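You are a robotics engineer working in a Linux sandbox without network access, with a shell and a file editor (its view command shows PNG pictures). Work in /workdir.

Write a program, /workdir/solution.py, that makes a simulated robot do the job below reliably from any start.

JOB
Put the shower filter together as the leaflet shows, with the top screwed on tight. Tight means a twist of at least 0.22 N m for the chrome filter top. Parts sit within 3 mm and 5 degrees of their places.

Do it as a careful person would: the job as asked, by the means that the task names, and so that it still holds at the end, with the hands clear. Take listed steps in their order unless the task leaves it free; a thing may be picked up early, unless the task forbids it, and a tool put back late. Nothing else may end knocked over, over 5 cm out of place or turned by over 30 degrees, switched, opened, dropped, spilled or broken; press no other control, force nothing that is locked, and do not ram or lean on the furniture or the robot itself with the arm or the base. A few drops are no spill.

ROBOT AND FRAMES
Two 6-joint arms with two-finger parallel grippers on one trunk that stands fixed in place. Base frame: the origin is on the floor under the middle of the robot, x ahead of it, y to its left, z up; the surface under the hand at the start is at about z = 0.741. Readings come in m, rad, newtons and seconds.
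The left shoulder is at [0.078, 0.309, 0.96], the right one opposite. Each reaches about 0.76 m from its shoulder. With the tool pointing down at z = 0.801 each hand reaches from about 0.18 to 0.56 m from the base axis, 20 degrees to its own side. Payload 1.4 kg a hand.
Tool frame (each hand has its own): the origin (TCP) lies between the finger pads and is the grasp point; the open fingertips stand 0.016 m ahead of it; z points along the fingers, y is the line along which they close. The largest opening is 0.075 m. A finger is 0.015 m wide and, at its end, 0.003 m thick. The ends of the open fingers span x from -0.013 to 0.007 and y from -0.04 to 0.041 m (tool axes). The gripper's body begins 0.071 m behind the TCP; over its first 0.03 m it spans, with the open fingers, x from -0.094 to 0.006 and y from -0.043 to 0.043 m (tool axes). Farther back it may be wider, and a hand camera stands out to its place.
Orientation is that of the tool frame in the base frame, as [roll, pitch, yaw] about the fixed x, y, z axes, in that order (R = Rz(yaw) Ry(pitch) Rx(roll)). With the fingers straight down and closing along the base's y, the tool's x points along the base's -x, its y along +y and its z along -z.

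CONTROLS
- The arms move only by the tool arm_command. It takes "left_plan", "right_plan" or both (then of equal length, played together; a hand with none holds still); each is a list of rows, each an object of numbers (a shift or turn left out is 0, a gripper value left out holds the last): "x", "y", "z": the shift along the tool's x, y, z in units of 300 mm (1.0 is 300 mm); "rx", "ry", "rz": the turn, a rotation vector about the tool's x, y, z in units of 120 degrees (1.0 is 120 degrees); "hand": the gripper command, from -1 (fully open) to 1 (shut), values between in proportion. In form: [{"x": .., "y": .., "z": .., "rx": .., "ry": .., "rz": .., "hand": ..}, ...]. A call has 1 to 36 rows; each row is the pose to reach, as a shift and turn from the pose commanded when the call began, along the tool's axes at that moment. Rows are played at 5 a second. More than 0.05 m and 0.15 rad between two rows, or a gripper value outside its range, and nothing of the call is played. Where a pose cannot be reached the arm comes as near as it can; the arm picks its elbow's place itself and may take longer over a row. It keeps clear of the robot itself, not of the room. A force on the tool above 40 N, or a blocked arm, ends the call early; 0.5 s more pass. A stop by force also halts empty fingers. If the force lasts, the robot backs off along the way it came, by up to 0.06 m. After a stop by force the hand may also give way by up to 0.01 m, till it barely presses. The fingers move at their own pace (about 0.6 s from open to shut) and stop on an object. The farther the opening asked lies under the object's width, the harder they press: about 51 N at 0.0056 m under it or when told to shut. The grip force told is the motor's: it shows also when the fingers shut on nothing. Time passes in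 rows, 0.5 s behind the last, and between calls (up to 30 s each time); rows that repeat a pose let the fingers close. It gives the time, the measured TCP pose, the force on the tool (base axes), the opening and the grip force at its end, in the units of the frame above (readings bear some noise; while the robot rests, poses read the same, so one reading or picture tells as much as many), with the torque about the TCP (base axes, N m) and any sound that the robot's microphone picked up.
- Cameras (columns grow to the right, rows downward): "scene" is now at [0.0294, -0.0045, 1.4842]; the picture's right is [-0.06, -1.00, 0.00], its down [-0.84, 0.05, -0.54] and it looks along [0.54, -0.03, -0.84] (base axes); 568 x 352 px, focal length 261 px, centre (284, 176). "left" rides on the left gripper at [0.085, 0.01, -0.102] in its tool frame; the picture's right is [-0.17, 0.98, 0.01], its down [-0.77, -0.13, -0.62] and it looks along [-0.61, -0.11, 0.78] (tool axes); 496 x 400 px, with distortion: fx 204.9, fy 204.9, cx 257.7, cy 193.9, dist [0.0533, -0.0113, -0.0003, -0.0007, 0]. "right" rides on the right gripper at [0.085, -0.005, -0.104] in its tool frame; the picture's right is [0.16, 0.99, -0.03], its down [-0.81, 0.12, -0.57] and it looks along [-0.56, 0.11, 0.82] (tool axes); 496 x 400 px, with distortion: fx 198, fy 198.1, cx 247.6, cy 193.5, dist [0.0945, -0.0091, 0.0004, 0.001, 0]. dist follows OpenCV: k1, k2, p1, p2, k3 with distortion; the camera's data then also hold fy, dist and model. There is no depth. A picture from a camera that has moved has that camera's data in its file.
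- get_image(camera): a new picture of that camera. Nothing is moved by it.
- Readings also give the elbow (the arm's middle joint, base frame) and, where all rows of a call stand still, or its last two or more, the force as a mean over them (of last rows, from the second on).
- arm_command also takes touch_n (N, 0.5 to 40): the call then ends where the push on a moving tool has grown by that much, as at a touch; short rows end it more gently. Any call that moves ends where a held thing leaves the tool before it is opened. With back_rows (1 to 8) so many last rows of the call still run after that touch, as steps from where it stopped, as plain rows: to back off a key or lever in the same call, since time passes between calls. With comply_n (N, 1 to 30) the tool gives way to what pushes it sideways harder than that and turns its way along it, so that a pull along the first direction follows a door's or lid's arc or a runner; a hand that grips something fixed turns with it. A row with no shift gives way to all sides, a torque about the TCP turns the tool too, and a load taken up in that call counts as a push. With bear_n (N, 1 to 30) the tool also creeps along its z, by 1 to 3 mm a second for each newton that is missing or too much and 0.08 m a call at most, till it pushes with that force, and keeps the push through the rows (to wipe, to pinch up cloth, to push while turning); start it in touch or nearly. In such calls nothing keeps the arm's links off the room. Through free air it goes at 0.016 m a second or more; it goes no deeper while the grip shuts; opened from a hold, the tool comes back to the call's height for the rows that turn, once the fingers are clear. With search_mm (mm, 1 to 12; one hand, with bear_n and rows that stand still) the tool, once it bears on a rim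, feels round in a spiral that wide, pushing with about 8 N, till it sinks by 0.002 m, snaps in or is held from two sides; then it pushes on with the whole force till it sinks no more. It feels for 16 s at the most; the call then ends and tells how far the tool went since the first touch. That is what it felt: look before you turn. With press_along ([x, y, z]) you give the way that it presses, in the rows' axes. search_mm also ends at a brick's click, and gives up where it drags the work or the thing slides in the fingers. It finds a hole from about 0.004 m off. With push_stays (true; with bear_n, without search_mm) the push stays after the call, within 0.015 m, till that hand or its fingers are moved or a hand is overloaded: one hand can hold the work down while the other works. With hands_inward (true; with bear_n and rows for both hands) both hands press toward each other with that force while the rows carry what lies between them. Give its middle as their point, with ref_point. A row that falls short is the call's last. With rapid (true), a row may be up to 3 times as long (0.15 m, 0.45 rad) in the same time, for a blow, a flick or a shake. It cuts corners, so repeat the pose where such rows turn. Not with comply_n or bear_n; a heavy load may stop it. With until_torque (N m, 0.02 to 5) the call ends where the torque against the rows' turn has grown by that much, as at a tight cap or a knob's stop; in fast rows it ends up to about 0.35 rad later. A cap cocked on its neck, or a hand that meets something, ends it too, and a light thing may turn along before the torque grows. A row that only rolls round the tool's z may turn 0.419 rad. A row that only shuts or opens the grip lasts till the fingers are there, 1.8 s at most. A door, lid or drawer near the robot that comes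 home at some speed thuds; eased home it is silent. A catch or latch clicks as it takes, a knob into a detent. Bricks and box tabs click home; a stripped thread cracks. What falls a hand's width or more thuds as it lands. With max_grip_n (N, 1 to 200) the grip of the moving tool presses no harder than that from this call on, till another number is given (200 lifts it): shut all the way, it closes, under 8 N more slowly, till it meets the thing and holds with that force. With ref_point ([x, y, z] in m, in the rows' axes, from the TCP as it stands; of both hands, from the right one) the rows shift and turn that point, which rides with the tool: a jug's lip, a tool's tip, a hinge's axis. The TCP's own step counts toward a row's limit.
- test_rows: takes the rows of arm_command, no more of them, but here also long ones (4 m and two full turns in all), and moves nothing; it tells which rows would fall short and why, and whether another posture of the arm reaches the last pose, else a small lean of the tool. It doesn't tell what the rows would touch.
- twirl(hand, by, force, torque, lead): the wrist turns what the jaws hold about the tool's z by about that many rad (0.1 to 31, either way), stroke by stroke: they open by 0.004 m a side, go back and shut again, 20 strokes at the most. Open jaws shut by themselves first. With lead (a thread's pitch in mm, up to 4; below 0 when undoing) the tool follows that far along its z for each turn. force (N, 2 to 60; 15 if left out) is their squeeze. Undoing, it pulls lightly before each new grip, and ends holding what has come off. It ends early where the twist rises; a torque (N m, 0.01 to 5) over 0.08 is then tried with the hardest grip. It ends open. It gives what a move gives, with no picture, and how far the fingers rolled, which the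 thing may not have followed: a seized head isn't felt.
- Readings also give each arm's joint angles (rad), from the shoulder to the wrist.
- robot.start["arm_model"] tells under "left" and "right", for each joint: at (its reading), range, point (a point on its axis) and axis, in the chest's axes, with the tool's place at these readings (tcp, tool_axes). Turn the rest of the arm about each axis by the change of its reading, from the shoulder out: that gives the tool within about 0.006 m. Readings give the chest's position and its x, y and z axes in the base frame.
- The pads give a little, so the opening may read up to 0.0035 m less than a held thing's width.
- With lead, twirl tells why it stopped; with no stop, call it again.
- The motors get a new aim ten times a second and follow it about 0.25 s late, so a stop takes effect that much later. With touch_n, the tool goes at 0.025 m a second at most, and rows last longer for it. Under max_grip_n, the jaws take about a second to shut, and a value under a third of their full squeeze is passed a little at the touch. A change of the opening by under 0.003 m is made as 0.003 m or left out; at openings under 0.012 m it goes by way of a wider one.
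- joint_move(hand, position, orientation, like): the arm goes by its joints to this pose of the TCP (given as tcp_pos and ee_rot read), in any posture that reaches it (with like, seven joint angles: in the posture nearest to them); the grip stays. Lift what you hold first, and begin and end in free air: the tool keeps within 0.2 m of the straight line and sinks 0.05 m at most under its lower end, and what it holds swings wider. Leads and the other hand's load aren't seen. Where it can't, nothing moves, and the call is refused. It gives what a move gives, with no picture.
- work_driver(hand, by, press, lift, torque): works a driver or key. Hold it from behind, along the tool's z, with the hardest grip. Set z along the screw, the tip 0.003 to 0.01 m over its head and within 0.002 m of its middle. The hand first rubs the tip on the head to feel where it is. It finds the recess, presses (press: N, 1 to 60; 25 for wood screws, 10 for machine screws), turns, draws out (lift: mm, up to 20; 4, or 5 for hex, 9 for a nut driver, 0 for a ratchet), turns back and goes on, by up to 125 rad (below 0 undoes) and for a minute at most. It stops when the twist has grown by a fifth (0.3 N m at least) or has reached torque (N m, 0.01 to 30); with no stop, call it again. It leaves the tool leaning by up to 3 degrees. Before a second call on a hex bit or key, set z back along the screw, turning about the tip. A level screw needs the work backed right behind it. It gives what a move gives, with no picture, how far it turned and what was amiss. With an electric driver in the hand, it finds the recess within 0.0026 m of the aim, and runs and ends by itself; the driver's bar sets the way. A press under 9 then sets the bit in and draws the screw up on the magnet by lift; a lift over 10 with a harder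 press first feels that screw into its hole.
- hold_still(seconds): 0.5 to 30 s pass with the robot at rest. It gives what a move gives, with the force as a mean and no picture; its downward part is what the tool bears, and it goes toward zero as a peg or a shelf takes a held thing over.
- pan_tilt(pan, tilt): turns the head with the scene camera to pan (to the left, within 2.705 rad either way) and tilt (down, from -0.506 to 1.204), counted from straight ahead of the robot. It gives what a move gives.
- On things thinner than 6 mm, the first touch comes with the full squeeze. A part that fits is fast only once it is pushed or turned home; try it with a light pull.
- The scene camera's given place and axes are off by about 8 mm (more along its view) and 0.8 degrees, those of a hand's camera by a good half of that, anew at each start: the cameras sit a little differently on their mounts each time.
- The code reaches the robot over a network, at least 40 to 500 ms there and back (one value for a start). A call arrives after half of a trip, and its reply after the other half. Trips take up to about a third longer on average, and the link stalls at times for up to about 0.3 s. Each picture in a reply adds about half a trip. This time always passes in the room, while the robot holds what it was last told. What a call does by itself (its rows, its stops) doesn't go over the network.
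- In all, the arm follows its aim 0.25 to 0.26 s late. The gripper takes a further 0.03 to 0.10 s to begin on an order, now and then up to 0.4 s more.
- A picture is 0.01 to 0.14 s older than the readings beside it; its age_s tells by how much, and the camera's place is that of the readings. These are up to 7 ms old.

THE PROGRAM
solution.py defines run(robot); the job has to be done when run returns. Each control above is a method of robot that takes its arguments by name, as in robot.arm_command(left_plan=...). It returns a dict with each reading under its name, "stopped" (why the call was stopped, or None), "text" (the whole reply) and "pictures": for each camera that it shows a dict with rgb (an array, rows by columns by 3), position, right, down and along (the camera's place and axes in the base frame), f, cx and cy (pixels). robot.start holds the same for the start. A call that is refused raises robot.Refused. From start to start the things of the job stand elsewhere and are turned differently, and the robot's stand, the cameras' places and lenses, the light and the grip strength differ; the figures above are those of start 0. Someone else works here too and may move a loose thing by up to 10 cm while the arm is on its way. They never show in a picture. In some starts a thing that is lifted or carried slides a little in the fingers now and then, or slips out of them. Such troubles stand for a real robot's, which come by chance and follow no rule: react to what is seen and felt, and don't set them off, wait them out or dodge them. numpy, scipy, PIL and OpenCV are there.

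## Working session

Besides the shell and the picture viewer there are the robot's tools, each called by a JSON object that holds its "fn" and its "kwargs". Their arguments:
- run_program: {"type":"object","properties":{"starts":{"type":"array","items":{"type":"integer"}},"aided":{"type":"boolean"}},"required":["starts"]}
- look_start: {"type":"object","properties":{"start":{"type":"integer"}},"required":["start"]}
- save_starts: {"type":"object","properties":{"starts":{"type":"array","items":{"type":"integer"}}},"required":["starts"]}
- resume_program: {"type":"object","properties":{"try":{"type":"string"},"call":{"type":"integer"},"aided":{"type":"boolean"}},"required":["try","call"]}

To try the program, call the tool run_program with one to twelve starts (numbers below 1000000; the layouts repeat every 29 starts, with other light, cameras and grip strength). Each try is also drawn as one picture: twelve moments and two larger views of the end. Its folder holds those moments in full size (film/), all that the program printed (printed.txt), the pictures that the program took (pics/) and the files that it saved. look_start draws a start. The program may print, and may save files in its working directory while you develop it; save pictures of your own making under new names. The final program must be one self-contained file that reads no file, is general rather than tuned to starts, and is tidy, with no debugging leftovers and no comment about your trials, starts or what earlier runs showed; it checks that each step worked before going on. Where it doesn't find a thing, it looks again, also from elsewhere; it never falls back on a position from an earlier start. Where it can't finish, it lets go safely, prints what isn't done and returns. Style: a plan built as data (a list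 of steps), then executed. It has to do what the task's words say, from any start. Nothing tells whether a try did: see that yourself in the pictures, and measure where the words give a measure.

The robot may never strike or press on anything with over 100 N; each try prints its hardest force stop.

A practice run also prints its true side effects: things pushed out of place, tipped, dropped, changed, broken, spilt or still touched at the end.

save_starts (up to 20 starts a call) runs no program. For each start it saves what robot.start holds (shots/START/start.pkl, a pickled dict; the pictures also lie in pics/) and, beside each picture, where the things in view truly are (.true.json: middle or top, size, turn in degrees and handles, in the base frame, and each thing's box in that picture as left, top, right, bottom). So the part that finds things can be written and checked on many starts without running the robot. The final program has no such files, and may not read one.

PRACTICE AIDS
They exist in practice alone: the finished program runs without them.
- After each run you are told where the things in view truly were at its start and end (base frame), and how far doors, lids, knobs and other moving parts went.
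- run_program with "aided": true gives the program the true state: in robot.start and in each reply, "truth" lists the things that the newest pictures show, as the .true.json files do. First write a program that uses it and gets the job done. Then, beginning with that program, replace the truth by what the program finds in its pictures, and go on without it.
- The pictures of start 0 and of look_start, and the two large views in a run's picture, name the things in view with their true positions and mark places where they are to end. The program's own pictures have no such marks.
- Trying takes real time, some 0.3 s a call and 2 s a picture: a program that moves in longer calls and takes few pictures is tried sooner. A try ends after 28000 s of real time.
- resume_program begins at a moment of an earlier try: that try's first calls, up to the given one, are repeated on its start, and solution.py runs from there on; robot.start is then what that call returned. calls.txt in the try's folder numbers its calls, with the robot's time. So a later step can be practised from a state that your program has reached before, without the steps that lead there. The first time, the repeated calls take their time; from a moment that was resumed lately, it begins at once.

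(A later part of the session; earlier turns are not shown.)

View /workdir/view/a.png

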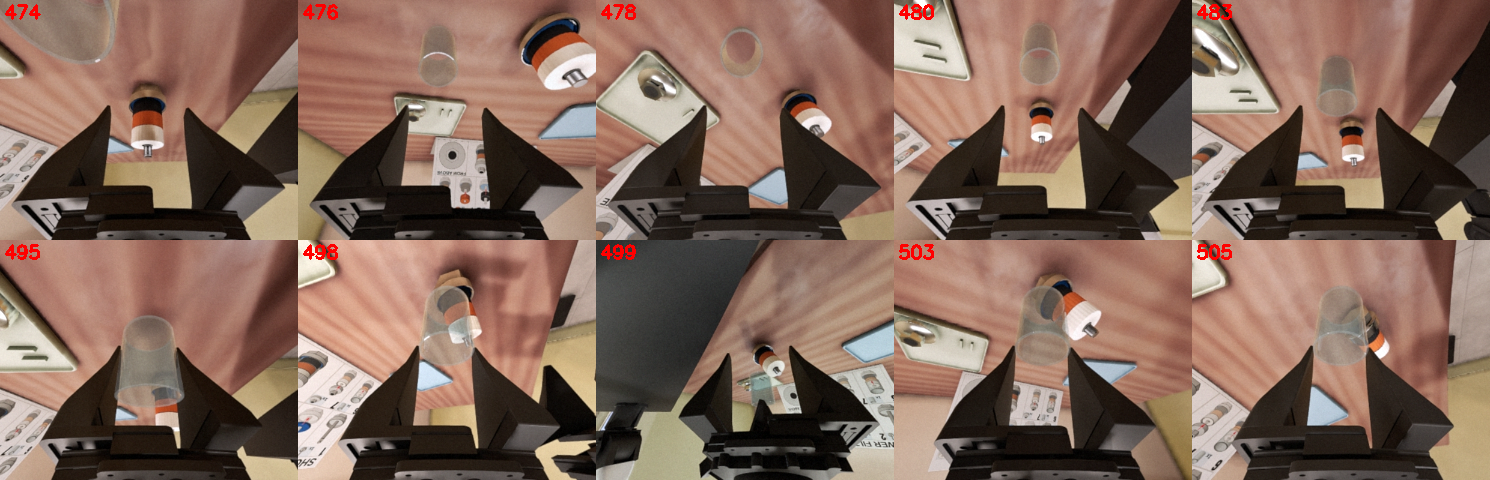

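```bash
cd /workdir && ls && cmp solution.py dev/final_v3.py && wc -l src/* && cat src/a_head.py
```

```text
__pycache__
dev
pics
runs
shots
solution.py
src
start0
view
   78 src/a_head.py
   97 src/b_parts.py
  173 src/c_picture.py
   35 src/d_leaflet.py
  319 src/e_arm.py
  280 src/f_world.py
  549 src/g_job.py
   43 src/h_run.py
 1574 total
"""Put the shower filter together as the leaflet shows and screw its top on tight.

The head camera reads the order of the cartridges from the leaflet. The hand cameras find the parts
by their outlines, and each sighting also refines a model of how the arms differ from their readings.
The foot is stood where both hands reach it, and the parts are threaded on while both hands' cameras watch.
The top is run down on the table, then tightened while the other hand holds the foot.
A part that slips or is moved is sought again, first where the head camera sees a change on the table.
"""
import itertools
from contextlib import suppress
from dataclasses import dataclass, replace

import cv2
import numpy as np
from scipy.linalg import block_diag
from scipy.spatial.distance import cdist
from scipy.spatial.transform import Rotation

MM = 0.001
UP = np.array([0.0, 0.0, 1.0])
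UPRIGHT = np.eye(3)
NOMINAL_TABLE = 0.741


class Setback(Exception):
    """A step did not work out; it may be tried again."""


# ---------------------------------------------------------------- geometry

def unit(v):
    return v / np.maximum(np.linalg.norm(v, axis=-1, keepdims=True), 1e-12)


def length(v):
    return np.linalg.norm(v, axis=-1)


def turn(vector):
    return cv2.Rodrigues(np.array(vector, float))[0]


def turn_vector(matrix):
    return Rotation.from_matrix(matrix).as_rotvec()


def frame(axes):
    """The rotation nearest to three rounded axes."""
    u, _, v = np.linalg.svd(np.array(axes, float).T)
    return u @ v


def levelling(axis):
    """The rotation vector that stands this axis upright."""
    return unit(np.cross(axis, UP)) * np.arccos(np.clip(axis[2], -1, 1))


def tilt_of(axes):
    return length(levelling(axes[:, 2]))


def tool_axes(heading, lean=0.0, roll=0.0):
    """Fingers down, leaning toward the heading and closing across it, then rolled."""
    return turn(heading * UP) @ turn([0, -lean, 0]) @ np.diag([-1.0, 1.0, -1.0]) @ turn(roll * UP)


def circle(count):
    angle = np.arange(count) * 2 * np.pi / count
    return np.c_[np.cos(angle), np.sin(angle), np.zeros(count)]


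def patch(radius, step, first=UPRIGHT[0], second=UPRIGHT[1]):
    """A square grid of shifts in the plane of two directions."""
    ticks = step * np.arange(-np.ceil(radius / step), np.ceil(radius / step) + 1)
    a, b = np.meshgrid(ticks, ticks)
    return a.reshape(-1, 1) * first + b.reshape(-1, 1) * second
```

```bash
cd /workdir && cat src/g_*.py src/h_*.py
```

```text
# ---------------------------------------------------------------- the job

# Where the left hand looks from (the right one mirrors it): x, y, z, heading, lean.
LOOKOUTS = [(0.39, 0.20, 0.97, -0.15, 0.05), (0.42, 0.08, 0.94, 0.45, 0.15),
            (0.44, 0.31, 0.94, -0.70, 0.10), (0.35, 0.14, 0.93, -0.30, 0.35)]
FAR_LOOKOUTS = [(0.30, 0.08, 0.97, -0.7, 0.0), (0.33, 0.36, 0.97, 0.2, 0.0), (0.50, 0.15, 0.93, -0.3, 0.3)]
# How a hand looks at one place: swing from the arm's heading, lean.
CLOSE_VIEWS = [(-0.8, 0.35), (0, 0), (0.8, 0.35), (0, 0.55), (0.5, 0.55), (-0.5, 0.55), (0.8, 0), (-0.8, 0)]
MOST_LEAN = (-0.55, 0.85)  # before the palm or the camera meets the table
GRIP_LEANS = (*MOST_LEAN, -0.3, 0, 0.2, 0.35, 0.5, 0.65)
LEAN_COSTS = [(-3.2, 140), (-0.55, 13), (0.05, 8), (0.35, 0), (0.85, 4), (3.2, 120)]  # once the part is upright
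WORK_SPOTS = [(0.325, 0), (0.31, 0), (0.31, 0.03), (0.31, -0.03), (0.29, 0)]
SPARE_SPOTS = [(0.31, 0.15), (0.325, 0.11), (0.31, 0.2), (0.28, 0.2), (0.27, 0.26), (0.31, -0.15)]
CLEARANCE = 0.026     # over things on the way, most of which a rising arm lags by
FINGER_ROOM = 0.016   # how much wider than a part the fingers open
STROKE = 3.0          # rad
PRESS = 20            # N on the top, so that the foot doesn't turn along on the table
SNUG = 0.17           # N m as read, more than it takes to turn the top freely
TILT = 0.72           # of the filter between the two hands
TIGHT = 0.5           # N m as read, of which up to 0.15 is the wrist's own friction
WRISTS_STIFFNESS = 6  # N m / rad, one hand against the other


class Job:
    def __init__(self, robot):
        self.robot = robot
        self.left, self.right = self.arms = Arm(robot, "left"), Arm(robot, "right")
        self.busy = self.left  # the arm that may be over the table
        self.world = World(self.arms)
        self.panels = {2: "washer", 6: "shell", 7: "top"}
        self.levels = {}  # of the parts that are on the foot, mm over its base
        self.setbacks = 0  # in the present step
        self.before = None  # the table as the head saw it before this step
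        self.last_touch = None  # where a part was last taken up or put down

    # getting about

    def other(self, arm):
        return self.right if arm is self.left else self.left

    def travel(self, arm, place, axes):
        """Go to a pose, over whatever is on the way, with the other arm out of the way."""
        self.park(self.other(arm))
        self.busy = arm
        self.cross(arm, place, axes)

    def park(self, arm):
        if length(arm.pose()[0] - arm.rest_pose()[0]) > 0.06:
            try:
                self.cross(arm, *arm.rest_pose())
            except Setback:
                arm.reset()
                raise

    def cross(self, arm, place, axes):
        """Swing an arm to a pose, clear of what stands on the way; a load is carried low."""
        hull, origin, goal = arm.hull(arm.opening), arm.pose()[0], arm.posture(place, axes)[0]
        if arm.load:
            around = self.world.size(self.world.parts[arm.load.name].shape.hull)
            hull = np.vstack([hull, arm.load.base + around @ arm.load.axes.T])
        steps = np.arange(2 + int(max(length(place - origin) / 0.022, abs(goal - arm.joints).max() / 0.13)))
        way = [arm.true_chain(joints)[:2] for joints in np.linspace(arm.joints, goal, len(steps))]
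        needed = np.array([at[2] + CLEARANCE - self.world.headroom(at + hull @ tool.T) for at, tool in way])
        heights = (needed - 0.03 * (abs(steps - steps[:, None]) - 1).clip(0)).max(1)
        heights = heights.clip(min(origin[2], place[2]) if arm.load else [max(at[2], place[2]) for at, _ in way])
        arm.follow([arm.posture(np.r_[at[:2], z], tool)[0] for (at, tool), z in zip(way, heights)] + [goal])
        arm.trim = np.array([0, 0, -4 * MM])

    def glance(self, arm, place, axes, wanted=()):
        """Look from a pose; gives the picture with the known parts left out."""
        self.travel(arm, place, axes)
        picture = self.world.look(arm, wanted)[1]
        self.world.hide(PARTS, picture)
        return picture

    def search(self, names, lookouts, thorough=False):
        """Look for parts from one place after another, until they are found or, if thorough, from all."""
        arms, pictures = sorted(self.arms, key=lambda arm: arm is not self.busy), []
        for arm, (x, y, z, heading, lean) in itertools.product(arms, lookouts):
            missing = [name for name in names if name not in self.world.spots]
            if missing or thorough:
                pose = np.array([x, arm.side * y, z]), tool_axes(arm.side * heading, lean)
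                pictures.append(self.glance(arm, *pose, missing))
        return pictures

    def overview(self):
        for arm in self.arms:
            self.park(arm)
        return Picture(self.robot.get_image(camera="scene")["pictures"]["scene"])

    def take_stock(self):
        if not self.setbacks:
            self.before, self.last_touch = self.overview(), None

    def likely_places(self):
        """Where a part may be that went astray in this step."""
        if self.last_touch is not None:
            yield self.last_touch
        if self.before is not None:
            yield from self.world.changes(self.before, self.overview())

    def views_of(self, place, wanted=()):
        """Pictures of a place on the table from three sides."""
        arm = min(self.arms, key=lambda arm: length(place - arm.pivots[0]))
        stances = [tool_axes(arm.heading(place) + swing, lean) for swing, lean in CLOSE_VIEWS]
        poses = [(np.r_[place[:2], self.world.table + 0.025] - axes @ [0.035, 0, 0.135], axes) for axes in stances]
        return [self.glance(arm, *pose, wanted) for pose in [pose for pose in poses if arm.reaches(*pose)][:3]]

    def trace(self, name):
        """Find a part that was dropped, moved or turned over."""
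        enough, best = 0.4, None
        for place in self.likely_places():
            merit, match = self.world.identify(name, place, self.views_of(place))
            if merit > enough:
                enough, best = merit, match
            if merit > 0.75:
                break
        if best:
            self.world.new_spot(name, best.base, best.axes)

    def spot(self, name):
        """Where a part is; if that isn't known, it is sought."""
        spots = self.world.spots
        if name not in spots:
            self.trace(name)
        pictures = self.search([name], LOOKOUTS[:3]) + self.search([name], FAR_LOOKOUTS)
        if name not in spots and not self.world.scan(name, pictures, SLACK, 0.45):
            raise Setback(f"the {name} is nowhere to be seen")
        return spots[name]

    def watch(self, arm, name, others=()):
        """Look at a part that should be before the hand; it is a setback if it has gone, or others have moved."""
        spots = self.world.spots
        before = {each: spots[each].base for each in (name, *others)}
        seen, picture = self.world.look(arm, before)
        if name not in seen:
            self.last_touch = spots.pop(name).base
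        for each, base in before.items():
            if each not in spots or length(spots[each].base - base) > 0.015:
                raise Setback(f"the {each} is no longer where it was")
        return picture

    # handling one part

    def holder(self, name):
        return next((arm for arm in self.arms if arm.load and arm.load.name == name), None)

    def opening_for(self, name):
        return np.clip(self.world.size(self.world.parts[name].width) + FINGER_ROOM, 0.05, WIDE)

    def grip_place(self, name, axes):
        """Where the tool has to be to grip a part with these axes."""
        spot, level = self.world.spots[name], self.world.parts[name].fingertips
        if name == "washer" and spot.base[2] < self.world.table + TRAY_RIM - 3.5 * MM:
            level = -1  # it is off its ribs, so the fingertips have to graze what it lies on
        elif name != "washer" and self.setbacks > 1:
            level += 3  # clear of a tray's rim
        corner = 6 * abs(axes[2, 0])  # a leaning fingertip's corner is this much lower than its middle
        under = 9 * min(1 - spot.axes[2, 2], 1)  # the axis of a part that lies
        return spot.base + (level * spot.axes[:, 2] + (corner - under) * UP) * MM - axes @ FINGERTIPS

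    def choose_grip(self, name):
        """The arm and tool axes that reach a part, square to it and with room around the hand."""
        spot, choices = self.spot(name), []
        favourite = 0.7 * np.sin(2 * self.setbacks)  # what failed isn't tried in the same way
        for arm, swing, lean in itertools.product(self.arms, np.arange(-1.8, 1.9, 0.2), GRIP_LEANS):
            axes = tool_axes(arm.heading(spot.base) + swing, lean)
            place, axis = self.grip_place(name, axes), spot.axes[:, 2] @ axes
            room = self.world.room(place + arm.hull(self.opening_for(name)) @ axes.T, but=name)
            cost = (max(0, 12 - room / MM) + 2 * abs(swing - favourite) + 10 * length(spot.base - arm.pivots[0])
                    + 60 * abs(axis[1]) + np.interp(lean_around(axis), *zip(*LEAN_COSTS)))
            choices.append((cost, arm, place, axes))
        for _, arm, place, axes in sorted(choices, key=lambda choice: choice[0]):
            beyond = 0.012 * unit(place - arm.pivots[0])
            if all(arm.reaches(place + shift, axes) for shift in (0, beyond, beyond + 0.05 * UP)):
                return arm, axes
        raise Setback(f"the {name} is out of reach")

    def close_in(self, arm, place, axes):
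        """Bring the open fingers around something, the last of the way in a step of its own."""
        away = arm.pose()[0] - place
        if length(away) > 10 * MM:
            arm.reach(place + 6 * MM * unit(away), axes)
        if length(away) > 2 * MM and length(arm.reach(place, axes, within=1.2 * MM, tries=3)) > 6 * MM:
            raise Setback(f"something is in the way of the {arm.hand} fingers")

    def grip(self, arm, width, squeeze):
        """Shut the fingers on something of this nominal width."""
        arm.shut(squeeze)
        if not -6 * MM < arm.opening - self.world.size(width) < 3 * MM:
            raise Setback(f"the {arm.hand} fingers didn't get the hold they should")

    def lift(self, name):
        """Grip a part and lift it a little; gives the arm that has it."""
        arm, axes = self.choose_grip(name)
        part, spot = self.world.parts[name], self.world.spots[name]
        top = spot.base[2] + self.world.size(part.shape.hull @ spot.axes[2]).max()
        over = (top - (self.grip_place(name, axes) + axes @ FINGERTIPS)[2] + 2 * MM) * UP
        self.travel(arm, self.grip_place(name, axes) + over + 0.035 * UP + 0.03 * unit(axes[:, 0] * [1, 1, 0]), axes)
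        self.watch(arm, name, [other for other in self.world.spots if other != "foot"])
        arm.reach(self.grip_place(name, axes) + over + 0.008 * UP, axes, 3 * MM, tries=2)
        self.watch(arm, name)
        arm.open(self.opening_for(name))
        self.close_in(arm, self.grip_place(name, axes), axes)
        self.watch(arm, name)
        self.grip(arm, part.width, part.squeeze)
        spot = self.world.spots.pop(name)
        load = arm.load = Load(name, arm.opening, spot.base, spot.axes, *arm.pose())
        load.centre()
        self.last_touch = spot.base
        if name == "washer":  # the rubber gives, which would make it seem farther off than it is
            picture, (base, stance) = arm.photograph(), load.pose(*arm.pose())
            match = picture.search(part, self.world.scale, [(base, stance)], 3 * MM, 4 * MM)
            load.squash = np.clip(length(base - picture.eye) / length(match.base - picture.eye), 0.95, 1)
        arm.rise(0.02)
        self.world.look(arm)
        return arm

    def pick(self, name):
        """Gives an arm that has this part in a grip fit to hold it upright; a fallen part is stood up first."""
        for _ in range(4):
            arm = self.holder(name) or self.lift(name)
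            if arm.load.handy:
                return arm
            self.put(arm, SPARE_SPOTS)
        raise Setback(f"the {name} won't stand")

    def upright_at(self, arm, base):
        """The tool's pose that stands its load there, as nearly upright as the hand can lean."""
        axes = tool_axes(arm.heading(base), np.mean(MOST_LEAN))
        change = levelling(axes @ arm.load.axes[:, 2])
        leeway = 0.2 if -arm.load.base @ arm.load.axes[:, 2] > 0.05 else 0  # a high grip can lean farther
        tilt = max(length(change) - np.ptp(MOST_LEAN) / 2 - leeway, 0)
        axes = turn(change - tilt * unit(change)) @ axes
        drop = self.world.size(self.world.parts[arm.load.name].shape.drop(tilt))
        return base + drop * UP - axes @ arm.load.base, axes

    def let_go(self, arm):
        """Open the fingers; where a rim around them is in the way, come up out of it first."""
        width = arm.opening
        arm.relax()
        arm.open()
        if arm.opening < WIDE - 10 * MM:
            arm.open(width + 2 * MM)
            arm.rise(0.01)
            arm.open()

    def put(self, arm, places):
        """Put the load down on the first of some places that is free and in reach."""
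        base = max((np.array([x, arm.side * y, self.world.table]) for x, y in places), key=lambda base: (
            arm.reaches(*self.upright_at(arm, base)), min(self.world.room(base[None]), 0.06)))
        self.travel(arm, *self.upright_at(arm, base + 0.025 * UP))
        self.world.look(arm)
        arm.reach(*self.upright_at(arm, base + 0.01 * UP), 3 * MM, tries=3)
        arm.move(*self.upright_at(arm, base - 0.004 * UP), pace=0.003)
        self.let_go(arm)
        self.last_touch = base

    def stand(self, arm):
        """Put the foot where both hands reach it, and see that it stays."""
        self.put(arm, WORK_SPOTS)
        self.world.new_spot("foot", self.last_touch)
        self.inspect("foot")

    def stand_up_filter(self):
        if self.spot("foot").tilt:
            self.put(self.lift("foot"), WORK_SPOTS + SPARE_SPOTS)
            raise Setback("the filter had fallen over")

    def inspect(self, name):
        """Look at a part from its side."""
        base, arm = self.spot(name).base, self.busy
        heading = np.clip(arm.heading(base) - 0.25 * arm.side, -1.3, 1.3)
        place, axes = base + turn(heading * UP) @ [-0.065, 0, 0.095], tool_axes(heading, 0.5)
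        self.travel(arm, place if arm.reaches(place, axes) else place + 0.03 * UP, axes)
        return self.watch(arm, name)

    # building the stack

    def on_rod(self, level):
        spot = self.spot("foot")
        if spot.tilt:
            self.last_touch = self.world.spots.pop("foot").base
            raise Setback("the foot doesn't stand")
        return spot.base + self.world.size(level) * UP

    def seat(self, name):
        """The level at which a part comes to rest."""
        below = [level + PARTS[other].shape.height for other, level in self.levels.items() if other != name]
        if name == "top":
            return TOP_LOOSE
        return min(below) if name == "shell" else max(below, default=CUP_FLOOR)

    def note_level(self, name, level):
        """From now on the foot is known by its outline with this part on it, or with no level, without it."""
        self.levels = {other: at for other, at in {**self.levels, name: level}.items() if at is not None}
        shape = PARTS["foot"].shape
        for other, at in self.levels.items():
            shape = shape.carrying(PARTS[other].shape, at)
        bands = tuple(self.levels[other] + 11 for other in CARTRIDGES if "shell" in self.levels)
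        self.world.parts["foot"] = replace(
            PARTS["foot"], shape=shape, crispness=0.4, width=54, fingertips=46, bands=bands)

    def level_seen(self, name, expected, enough=0.3):
        """The level at which a part shows on the rod, or None."""
        known, rises = self.levels.get(name), np.arange(-8, ROD_TIP + 1 - expected, 0.5)
        self.note_level(name, expected)
        bands = self.world.parts["foot"].bands
        try:
            self.world.new_spot("foot", self.on_rod(0))
            picture = self.inspect("foot")
        finally:
            self.note_level(name, known)
        merits = picture.merit(PARTS[name], self.on_rod(expected), UPRIGHT, self.world.scale,
                               self.world.size(rises)[:, None] * UP)
        there = merits.max() > enough
        if name == "shell":  # its outline is faint, but it veils the white and the black cartridge to nearly one grey
            _, cotton, carbon = picture.band_colours(bands, self.on_rod(0), UPRIGHT, self.world.scale)[0]
            there = (cotton - carbon).mean() < 1.1
        self.note_level(name, expected + rises[merits.argmax()] if there else None)
        return self.levels.get(name)

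    def gap_seen(self, picture, base, level):
        """The way from a load's base to a level of the rod, true across the line of sight; and that line."""
        near = np.diag(np.repeat([MM, 0.01], 3))
        foot = picture.fit(self.world.parts["foot"], self.on_rod(0), UPRIGHT, self.world.scale, near)
        goal = foot.base + self.world.size(level) * foot.axes[:, 2] if foot.merit > 0.55 else self.on_rod(level)
        return goal - base, base - picture.eye

    def gap(self, arm, level):
        """That way from both hands' cameras, which see the rod from two sides."""
        picture = self.world.look(arm)[1]
        own, own_ray = self.gap_seen(picture, arm.load.pose(*arm.pose())[0], level)
        picture = self.watch(self.other(arm), "foot")
        gap, ray = self.gap_seen(picture, self.world.load_from_aside(arm, picture), level)
        across = np.cross(UP, own_ray)
        return gap + ray * ((own - gap) @ across) / (ray @ across)

    def shifted(self, arm, shift):
        return self.upright_at(arm, arm.load.pose(*arm.pose())[0] + shift)

    def align(self, arm, level):
        """Hold the load upright over the rod; gives the gap that is left."""
        gap = self.gap(arm, level)
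        for attempt in range(8):
            place, axes = self.shifted(arm, gap)
            arm.swoop(place, axes)
            missing = place - arm.pose()[0]
            gap = self.gap(arm, level)
            arm.add_trim(missing - 0.4 * gap.clip(-2.5 * MM, 2.5 * MM))  # small gaps are partly chance
            if length(gap[:2]) < (0.6 + 0.1 * attempt) * MM and abs(gap[2]) < 3.5 * MM:
                break
        return gap

    def thread(self, arm):
        """Start the load onto the rod, or the shell over the cartridges; tells whether it slides freely."""
        name, other = arm.load.name, self.other(arm)
        mouth = self.seat("cartridge") if name == "shell" else ROD_TIP
        self.travel(arm, *self.upright_at(arm, self.on_rod(ROD_TIP + 28)))
        heading = other.heading(self.on_rod(0))
        self.cross(other, self.on_rod(0) + turn(heading * UP) @ [-0.16, 0, 0.14], tool_axes(heading, 0.35))
        for attempt in range(4):
            arm.sink(8 * MM - self.align(arm, mouth + 5)[2] + self.world.size(5), pace=0.004)
            self.world.new_spot("foot", self.on_rod(0))
            gap = self.gap(arm, mouth)
            if length(gap[:2]) < 3.5 * MM < gap[2]:
                return True
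            if name == "washer" and attempt and length(gap[:2]) < 1.3 * MM:
                return False  # its squeezed hole catches, and rounds out when let go
            arm.rise(0.035)
            self.world.new_spot("foot", self.on_rod(0))
            if not arm.load.handy:
                break
        self.put(arm, SPARE_SPOTS)
        raise Setback(f"the {name} won't go on in this grip")

    def lower(self, arm):
        """Take the load down as far as it slides, the cup lets the fingers and the rod lets the palm."""
        (place, tool), axes = arm.pose(), self.shifted(arm, 0)[1]
        depth = min(arm.load.pose(place, tool)[0][2] - self.on_rod(self.seat(arm.load.name))[2],
                    (place + finger_outlines(arm.opening)[0] @ tool.T)[:, 2].min() - self.on_rod(CUP_RIM + 6)[2],
                    place[2] + 0.062 - self.on_rod(ROD_TIP)[2])
        for down in np.linspace(0, depth, 2 + int(abs(depth) / 0.012))[1:]:
            if arm.reach(place - down * UP, axes, pace=0.005)[2] < -5 * MM:
                break

    # screwing

    def take_top(self):
        """Grip the top by its rim from straight above, with the wrist wound back."""
        arm = self.right
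        axes = tool_axes(arm.heading(self.on_rod(0)), 0, -STROKE / 2)

        def place():
            return self.on_rod(self.levels["top"] + PARTS["top"].fingertips) - axes @ FINGERTIPS

        self.travel(arm, place() + 0.06 * UP, axes)
        self.watch(arm, "foot")
        arm.reach(place() + 0.02 * UP, axes, tries=2)
        self.watch(arm, "foot")
        self.close_in(arm, place(), axes)
        self.grip(arm, PARTS["top"].width, 200)

    def stroke(self):
        """Press on the top and turn it as far as the wrist goes; tells whether it still ran freely."""
        arm, twists, free = self.right, [0], True
        self.take_top()
        place, axes = arm.pose()
        while free and len(twists) <= 8:
            axes = arm.roll(place, axes, STROKE / 8, PRESS)
            twists.append(arm.twist())
            walked = (arm.pose()[0] - place) * [1, 1, 0]  # as a foot does that turns along
            free = min(twists[-2:]) < SNUG and length(walked) < 12 * MM
        self.let_go(arm)
        self.world.new_spot("foot", self.on_rod(0) + walked)
        self.note_level("top", max(self.levels["top"] - 1, TOP_HOME))
        arm.rise(0.02)
        return free

    def hold_cup(self):
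        """With the left hand, grip the cup of the filter that the right hand holds out."""
        arm, axes = self.left, tool_axes(-np.pi / 2, np.pi / 2 - TILT)
        base, stance = self.right.load.pose(*self.right.pose())
        for gap in (0.07, 0.05):
            arm.reach(base + self.world.size(19) * stance[:, 2] - gap * axes[:, 2], axes, 3 * MM, tries=2)
            match = arm.photograph().search(self.world.parts["foot"], self.world.scale, [(base, stance)], 0.015, 0.012)
            if match.merit < 0.45:
                raise Setback("the left hand doesn't see the filter")
            base, stance = match.base, match.axes
        self.close_in(arm, base + self.world.size(19) * stance[:, 2] - 3 * MM * axes[:, 2], axes)
        self.grip(arm, 60, 200)

    def leave_cup(self):
        self.let_go(self.left)
        place, axes = self.left.pose()
        self.left.move(place - 0.07 * axes[:, 2], axes)

    def wrench(self):
        """Turn the top against the other hand; tells whether it got tight before the hands came near each other."""
        arm, twists = self.right, [0, 0]
        (place, axes), limit = arm.pose(), arm.joints[5] + 1.2
        while min(twists) < TIGHT and arm.joints[5] + arm.lag()[5] < limit:
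            axes = arm.roll(place, axes, max(TIGHT + 0.1 - twists[1], 0) / WRISTS_STIFFNESS)
            twists = [twists[1], arm.twist()]
        arm.relax()
        return min(twists) >= TIGHT

    def thread_left(self):
        """How far the top is seen to be over the end of its thread, in mm."""
        self.note_level("top", self.level_seen("top", self.levels["top"]) or TOP_LOOSE)
        return self.levels["top"] - TOP_HOME

    # the steps of the plan

    def prepare(self):
        for arm in self.arms:
            arm.reset()
            arm.open()
            arm.photograph()

    def read_leaflet(self):
        for pan, tilt in ((0, 0.85), (0.3, 0.7), (-0.3, 0.7), (0.1, 0.55), (-0.1, 1.0)):
            self.robot.pan_tilt(pan=pan, tilt=tilt)
            order = cartridge_order(self.overview())
            if order:
                self.panels.update(zip((3, 4, 5), order))
                return
        raise Setback("the leaflet can't be read")

    def survey(self):
        self.world.spots.clear()  # one part taken for another would keep that one from being found
        self.search(PARTS, LOOKOUTS, thorough=True)
        for name in PARTS:
            if self.spot(name).seen < 3:  # from one side, other edges can pass for a faint outline
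                self.views_of(self.spot(name).base, [name])

    def place_foot(self):
        self.take_stock()
        self.stand(self.pick("foot"))

    def add(self, panel):
        self.take_stock()
        name = self.panels[panel]
        seat, lost = self.seat(name), not self.holder(name) and name not in self.world.spots
        if not lost or self.level_seen(name, seat, enough=0.57 if name == "top" else 0.42) is None:
            arm = self.pick(name)
            if self.thread(arm):
                self.lower(arm)
            self.let_go(arm)
        level = self.level_seen(name, seat)
        if level is None or level > seat + 5:
            raise Setback(f"the {name} isn't in its place")
        self.note_level(name, seat)

    def run_down(self):
        stops = 0
        for _ in range(11):
            if not self.stroke():
                stops += 1
                if self.thread_left() <= 0.25 + 0.75 * stops:
                    return
        if self.thread_left() > 2.6:
            raise Setback("the top doesn't go down")

    def tighten(self):
        self.take_stock()
        arm = self.right
        if not arm.load:
            self.stand_up_filter()
            self.take_top()
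            arm.load = Load("foot", arm.opening, self.world.spots.pop("foot").base, UPRIGHT, *arm.pose())
            arm.rise(0.02)
        cup = np.r_[WORK_SPOTS[0], self.world.table + 0.052]
        axes = tool_axes(np.pi / 2, TILT, -0.7)
        arm.move(cup + self.world.size(19) * axes[:, 2] - axes @ arm.load.base + 0.01 * UP, axes)
        self.world.look(arm)
        beside = tool_axes(-np.pi / 2, np.pi / 2 - TILT)
        self.cross(self.left, cup - 0.1 * beside[:, 2], beside)
        self.hold_cup()
        tight = self.wrench()
        self.leave_cup()
        if not tight:
            with suppress(Setback):
                self.set_down()
            self.run_down()
            raise Setback("the top had farther to go")

    def set_down(self):
        if self.right.load:
            self.stand(self.right)
        self.stand_up_filter()
        if self.thread_left() > 2.6:
            raise Setback("the top isn't all the way down")

    def withdraw(self):
        for arm in self.arms:
            if arm.load:
                self.put(arm, SPARE_SPOTS)
            self.park(arm)

    def recover(self):
        """After a setback, let go of whatever isn't being carried."""
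        if length(self.left.pose()[0] - self.right.pose()[0]) < 0.13:
            self.leave_cup()
        self.busy.relax()
        if not self.busy.load:
            self.busy.open()


# ---------------------------------------------------------------- the plan

PLAN = [
    ("get the arms ready", Job.prepare),
    ("read the leaflet", Job.read_leaflet),
    ("find the parts", Job.survey),
    ("stand the foot where both hands reach it", Job.place_foot),
    ("put in the washer", Job.add, 2),
    ("put on the first cartridge", Job.add, 3),
    ("put on the second cartridge", Job.add, 4),
    ("put on the third cartridge", Job.add, 5),
    ("put on the shell", Job.add, 6),
    ("put on the top", Job.add, 7),
    ("run the top down its thread", Job.run_down),
    ("tighten the top", Job.tighten),
    ("stand the filter on the table", Job.set_down),
    ("take the hands away", Job.withdraw),
]
TRIES = 8


def carry_out(job, what, action, *details):
    for attempt in range(TRIES):
        job.setbacks = attempt
        try:
            if attempt:
                job.recover()
            action(job, *details)
            return True
        except (Setback, job.robot.Refused) as trouble:
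            print(f"{what}: {trouble}")
    return False


def run(robot):
    job = Job(robot)
    for index, step in enumerate(PLAN):
        if not carry_out(job, *step):
            carry_out(job, "let go", Job.recover)
            carry_out(job, *PLAN[-1])
            print("Not done:", "; ".join(what for what, *_ in PLAN[index:]))
            return
    print("The filter is together and its top is tight.")
```

```bash
cd /workdir && cat src/e_*.py
```

```text
# ---------------------------------------------------------------- the arms

JOINTS = [0, 1, 3, 4, 5, 6]                             # the third of the seven readings is no joint
JOINT_MARGIN = np.array([0.05, 0.05, 0.25, 0.05, 0.05, 0.05])
JOINT_STIFFNESS = np.array([80.0, 80, 80, 10, 10, 10])  # N m / rad
JOINT_FRICTION = np.array([3, 18, 11, 7, 5, 5]) / 1000  # rad that a joint stays behind its command
WIDE = 0.075
STAND_FRONT, STAND_TOP = 0.167, 0.875

# How an arm differs from its readings: joint offsets, shift of its base, sag of four joints, seat of its camera.
OFFSETS, SHIFT, SAG, MOUNT = slice(0, 6), slice(6, 9), slice(9, 13), slice(13, 19)
FLAW_GUESS = np.r_[np.zeros(9), -0.035, 0.06, -0.07, -0.07, np.zeros(6)]
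FLAW_DOUBT = np.r_[0.02, 0.03, 0.03, 0.05, 0.05, 0.06, [0.012] * 3, 0.02, [0.05] * 3, [0.0007] * 3, [0.004] * 3]
USUAL_LEVERS = np.array([-0.42, -0.22, 0, 0])

# One finger's outline as its camera sees it (tool axes, y from the pad), and the samples on each stretch of it.
FINGER = MM * np.array([[9.1, 20.2, -49.3], [8.1, 6.5, -14.1], [7.2, 2.3, 12.9], [7.2, 0, 14.2],
                        [-4.8, 0, 15.1], [-21.6, 0, -6.2], [-42.1, 0, -38.8]])
FINGER_SAMPLES = (12, 8, 2, 5, 8, 8)
FINGER_ROOT = MM * np.array([[9, 27, -64], [9, 30, -90], [-60, 0, -70]])
JAW_MIDDLE = MM * np.array([0, 0.6, 0])
FINGERTIPS = MM * np.array([1, 0.6, 14.7])
PALM = MM * np.array(list(itertools.product((-94, -60, -25, 9), (-60, -30, 0, 30, 60), (-65, -110))), float)
CAMERA_BOX = MM * np.array(list(itertools.product((-24, 0, 24), (-24, 0, 24), (3, -22))), float)


def both_fingers(points, opening):
    return [(points + [0, opening / 2, 0]) * [1, side, 1] + JAW_MIDDLE for side in (1, -1)]


def finger_outlines(opening):
    points, tangents = [], []
    for side, corners in zip((1, -1), both_fingers(FINGER, opening)):
        for a, b, count in zip(corners, corners[1:], FINGER_SAMPLES):
            points.append(a + (np.arange(count)[:, None] + 0.5) / count * (b - a))
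            tangents.append(np.tile(side * unit(b - a), (count, 1)))
    return np.vstack(points), np.vstack(tangents)


def lean_around(axis):
    """How the tool leans when this line, given in its axes, is upright."""
    return np.arctan2(-axis[0], -axis[2])


class Load:
    """A part in the fingers, with its pose in the tool's axes."""

    def __init__(self, name, width, *poses):
        self.name, self.width = name, width
        self.squash = 1.0  # its size in the grip, as a share of its own
        self.note(*poses)

    def note(self, base, axes, place, tool):
        self.base, self.axes = (base - place) @ tool, tool.T @ axes

    @property
    def handy(self):
        """Whether the hand can hold it upright over the rod in this grip."""
        return 0.1 < lean_around(self.axes[:, 2]) < 0.8

    def centre(self):
        """The closing pads bring it to their middle and square it up between them."""
        self.base[1] = JAW_MIDDLE[1]
        self.axes = turn(np.cross(self.axes[:, 2], unit(self.axes[:, 2] * [1, 0, 1]))) @ self.axes

    def pose(self, place, tool):
        return place + tool @ self.base, tool @ self.axes


class Arm:
    """One arm. Poses given to it and by it are true ones; joint angles are as the motors read them."""

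    def __init__(self, robot, hand):
        self.robot, self.hand = robot, hand
        self.side = 1 if hand == "left" else -1
        model, chest = robot.start["arm_model"][hand], np.array(robot.start["chest position"])
        self.zero = np.array(model["at"])[JOINTS]
        self.limits = np.array(model["range"])[JOINTS].T + [JOINT_MARGIN, -JOINT_MARGIN]
        self.pivots = np.array(model["point"])[JOINTS] + chest
        self.hinges = unit(np.array(model["axis"])[JOINTS])
        self.zero_pose = np.array(model["tcp"]) + chest, frame(model["tool_axes"])
        self.flaws = FLAW_GUESS.copy()
        self.play = np.zeros(6)  # what the latest picture shows of the joints beyond those flaws
        self.told_mount = self.mount = self.white = None
        self.trim = np.zeros(3)  # what is added to a command against the joints' friction
        self.load = None
        self.take(robot.start)
        self.command = self.chain(self.joints)[:2]

    def take(self, reply):
        pose = reply[self.hand + "_tcp_pos"], Rotation.from_euler("xyz", reply[self.hand + "_ee_rot"]).as_matrix()
        self.joints = self.solve(*pose, np.array(reply[self.hand + "_joint angles"])[JOINTS], free=True)[0]
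        self.opening = reply[self.hand + "_opening"]
        self.torque = np.array(reply[self.hand + "_torque"])

    # kinematics

    def chain(self, joints):
        """The tool's place and axes, then each joint's axis and a point on it."""
        rotation, shift, hinges, pivots = np.eye(3), np.zeros(3), [], []
        for hinge, pivot, angle in zip(self.hinges, self.pivots, joints - self.zero):
            hinges.append(rotation @ hinge)
            pivots.append(rotation @ pivot + shift)
            rotation = rotation @ turn(hinge * angle)
            shift = pivots[-1] - rotation @ pivot
        return rotation @ self.zero_pose[0] + shift, rotation @ self.zero_pose[1], np.array(hinges), np.array(pivots)

    def levers(self, joints):
        """How far the tool rises for each radian of each joint."""
        place, _, hinges, pivots = self.chain(joints)
        return np.cross(hinges, place - pivots)[:, 2]

    def solve(self, place, axes, joints, free=False):
        """The joint angles nearest to a pose, and whether they reach it; at a limit, the axes give way."""
        low, high = (-np.inf, np.inf) if free else self.limits
        for _ in range(40):
            at, facing, hinges, pivots = self.chain(joints)
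            error = np.r_[place - at, 0.05 * turn_vector(axes @ facing.T)]
            slope = np.c_[np.cross(hinges, at - pivots), 0.05 * hinges]
            for _ in range(3):
                step = np.linalg.solve(slope @ slope.T + (2e-5 + 0.02 * length(error)) * np.eye(6), slope @ error)
                slope[(joints <= low) & (step < 0) | (joints >= high) & (step > 0)] = 0
            if abs(step).max() < 2e-5:
                break
            joints = (joints + step * min(1, 0.4 / abs(step).max())).clip(low, high)
        return joints, length(error) < 0.2 * MM

    def sag_levers(self, joints):
        return self.levers(joints)[1:5] - USUAL_LEVERS

    def misreading(self, joints):
        return self.flaws[OFFSETS] + self.play + np.r_[0, self.flaws[SAG] * self.sag_levers(joints), 0]

    def true_chain(self, joints):
        place, axes, hinges, pivots = self.chain(joints + self.misreading(joints))
        return place + self.flaws[SHIFT], axes, hinges, pivots + self.flaws[SHIFT]

    def pose(self):
        return self.true_chain(self.joints)[:2]

    def heading(self, place):
        """The direction in which this arm stretches out to a place."""
        x, y, _ = place - self.pivots[0]
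        return np.arctan2(y, x)

    def posture(self, place, axes):
        """The readings nearest to a true pose, and whether they reach it."""
        joints = self.solve(place, axes, np.array([self.heading(place), 0.6, 1.5, 0.5, 1.57, 0]))[0]
        for _ in range(3):
            read, true = self.chain(joints), self.true_chain(joints)
            joints, reached = self.solve(read[0] + place - true[0], axes @ true[1].T @ read[1], joints)
        return joints, reached

    def reaches(self, place, axes):
        """Whether the hand gets to a pose, clear of the robot's own stand."""
        joints, reached = self.posture(place, axes)
        place, axes = self.chain(joints)[:2]
        x, _, z = (place + self.hull(WIDE) @ axes.T).T
        return reached and not ((x < STAND_FRONT) & (z < STAND_TOP)).any()

    def camera(self, place, axes):
        shift, twist = self.flaws[MOUNT].reshape(2, 3)
        return place + axes @ (turn(twist) @ self.mount[0] + shift), axes @ turn(twist) @ self.mount[1]

    def hull(self, opening):
        """Points on the fingers, the palm and the camera, in tool axes."""
        return np.vstack([finger_outlines(opening)[0], *both_fingers(FINGER_ROOT, opening), PALM,
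                          self.mount[0] + CAMERA_BOX @ self.mount[1].T])

    # seeing

    def photograph(self):
        """A picture from the hand, placed where the camera truly is."""
        picture = Picture(self.robot.get_image(camera=self.hand)["pictures"][self.hand])
        if self.mount is None:
            self.white = picture.white
            self.find_mount(picture)
        picture.white = self.white
        axes = picture.axes @ self.told_mount[1].T
        self.joints = self.solve(picture.eye - axes @ self.told_mount[0], axes, self.joints, free=True)[0]
        picture.eye, picture.axes = self.camera(*self.pose())
        self.hide_in(picture)
        return picture

    def hide_in(self, picture):
        place, axes = self.pose()
        for piece in (FINGER[1:], np.vstack([FINGER[[0, 1, -1]], FINGER_ROOT])):
            for finger in both_fingers(piece, self.opening):
                picture.hide(place + finger @ axes.T)
        picture.hide(place + PALM @ axes.T)

    def find_mount(self, picture):
        """Measure how the camera sits on the hand from the outline of the open fingers."""
        place, axes = self.chain(self.joints)[:2]
        self.told_mount = (picture.eye - place) @ axes, axes.T @ picture.axes
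        points, tangents = finger_outlines(self.opening)
        move = picture.fit_points(place + points @ axes.T, tangents @ axes.T, picture.eye,
                                  np.diag(np.repeat([0.008, 0.016], 3)), (12, 8, 4, 2, 1.5, 1.5), -np.ones(3) / 3)[0]
        back = turn(-move[3:])
        self.mount = (picture.eye - back @ move[:3] - place) @ axes, axes.T @ back @ picture.axes

    # moving

    def send(self, poses, opening=None, **options):
        """Play poses, given as the motors read them."""
        for first in range(0, len(poses), 36):
            rows, (origin, facing) = [], self.command
            for place, axes in poses[first:first + 36]:
                values = np.r_[(place - origin) @ facing / 0.3, turn_vector(facing.T @ axes) / np.radians(120)]
                rows.append(dict(zip(("x", "y", "z", "rx", "ry", "rz"), values.tolist())))
                if opening is not None:
                    rows[-1]["hand"] = float(np.clip(1 - 2 * opening / WIDE, -1, 1))
            reply = self.robot.arm_command(**{self.hand + "_plan": rows}, **options)
            self.take(reply)
            stopped = reply["stopped"] or "out of reach" in reply["text"] and "a pose is out of reach"
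            self.command = self.chain(self.joints)[:2] if stopped else (place, axes)
            if self.load and self.opening < self.load.width - 6 * MM:
                stopped, self.load = f"the {self.load.name} slipped out of the fingers", None
            if stopped:
                raise Setback(stopped)

    def follow(self, postures, pace=0.025, rest=1):
        """Go through postures, at most pace metres a row."""
        poses, (origin, facing) = [], self.command
        for joints in postures:
            place, axes = self.chain(joints)[:2]
            twist = turn_vector(facing.T @ axes)
            rows = int(max(length(place - origin) / pace, length(twist) / 0.14)) + 1
            poses += [(origin + (place - origin) * share, facing @ turn(twist * share))
                      for share in np.arange(1, rows + 1) / rows]
            origin, facing = place, axes
        self.send(poses + poses[-1:] * rest)

    def move(self, place, axes, pace=0.01):
        self.follow([self.posture(place + self.trim, axes)[0]], pace)

    def add_trim(self, change):
        self.trim = (self.trim + change).clip(-0.016, 0.016)

    def reach(self, place, axes, within=1.5 * MM, tries=1, pace=0.008):
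        """Move to a pose, taking up what the soft joints fall short by; gives what is still missing."""
        for _ in range(tries):
            self.move(place, axes, pace)
            missing = place - self.pose()[0]
            self.add_trim(0.85 * missing)
            if (abs(missing) < within).all():
                break
        return missing

    def swoop(self, place, axes):
        """Come down to a pose from above and aside, so that friction holds each joint back the same way each time."""
        aside = turn(self.heading(place) * UP)[:, 1]
        path = [(30, 12), (30, 12), (22, 7), (15, 2.5), (7.5, 0), (0, 0)]
        path = [place + self.trim + (up * UP + out * aside) * MM for up, out in path]
        self.follow([self.posture(point, axes)[0] for point in path], pace=0.02)

    def sink(self, depth, pace):
        """Go on straight down from the commanded pose."""
        place, axes = self.true_chain(self.joints + self.lag())[:2]
        self.follow([self.posture(place - depth * UP, axes)[0]], pace)

    def rise(self, height):
        """Go straight up, with each joint's friction taken up first."""
        place, axes = self.pose()
        goal = self.posture(place + height * UP, axes)[0]
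        lead = JOINT_FRICTION * ((goal - self.joints) / 0.005).clip(-1, 1)
        self.follow([self.joints + lead, goal + lead], pace=0.008)

    def bearing(self, joints, force):
        """The posture to command for the tool to stay in this one and press straight down with a force."""
        return joints - force * self.levers(joints) / JOINT_STIFFNESS

    def lag(self):
        """How far each joint is behind its command."""
        return self.solve(*self.command, self.joints, free=True)[0] - self.joints

    def roll(self, place, axes, angle, force=0):
        """From a pose, turn the tool about its z while pressing down with a force; gives the new axes."""
        way = [axes @ turn(by * UP) for by in np.linspace(0, angle, 2 + int(abs(angle) / 0.13))[1:]]
        self.follow([self.bearing(self.posture(place, turned)[0], force) for turned in way], pace=0.008, rest=0)
        return way[-1]

    def twist(self):
        """The torque that the tool exerts about its z."""
        return -self.torque @ self.chain(self.joints)[1][:, 2]

    def relax(self):
        """Stop pressing on whatever the hand bears on."""
        with suppress(Setback):
            self.follow([self.joints], pace=0.008)

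    def open(self, opening=WIDE):
        self.load = None
        self.send([self.command] * 3, opening)

    def shut(self, squeeze):
        """Close gently, as fast fingers can shoot a round part away, and then squeeze."""
        self.send([self.command] * 5, 0, max_grip_n=min(squeeze, 6))
        for _ in range(5):
            before = self.opening
            self.send([self.command] * 2)
            if abs(self.opening - before) < 0.4 * MM:
                break
        self.send([self.command] * 2, 0, max_grip_n=squeeze)

    def rest_pose(self):
        return np.array([0.27, self.side * 0.42, 0.97]), tool_axes(self.side * 0.5, 0.15)

    def reset(self):
        """Go to the rest pose by the joints, which also makes the commanded pose known."""
        place, axes = self.rest_pose()
        try:
            self.take(self.robot.joint_move(hand=self.hand, position=place.tolist(),
                                            orientation=Rotation.from_matrix(axes).as_euler("xyz").tolist()))
            self.command = place, axes
        except self.robot.Refused:
            self.move(place, axes, pace=0.025)
```

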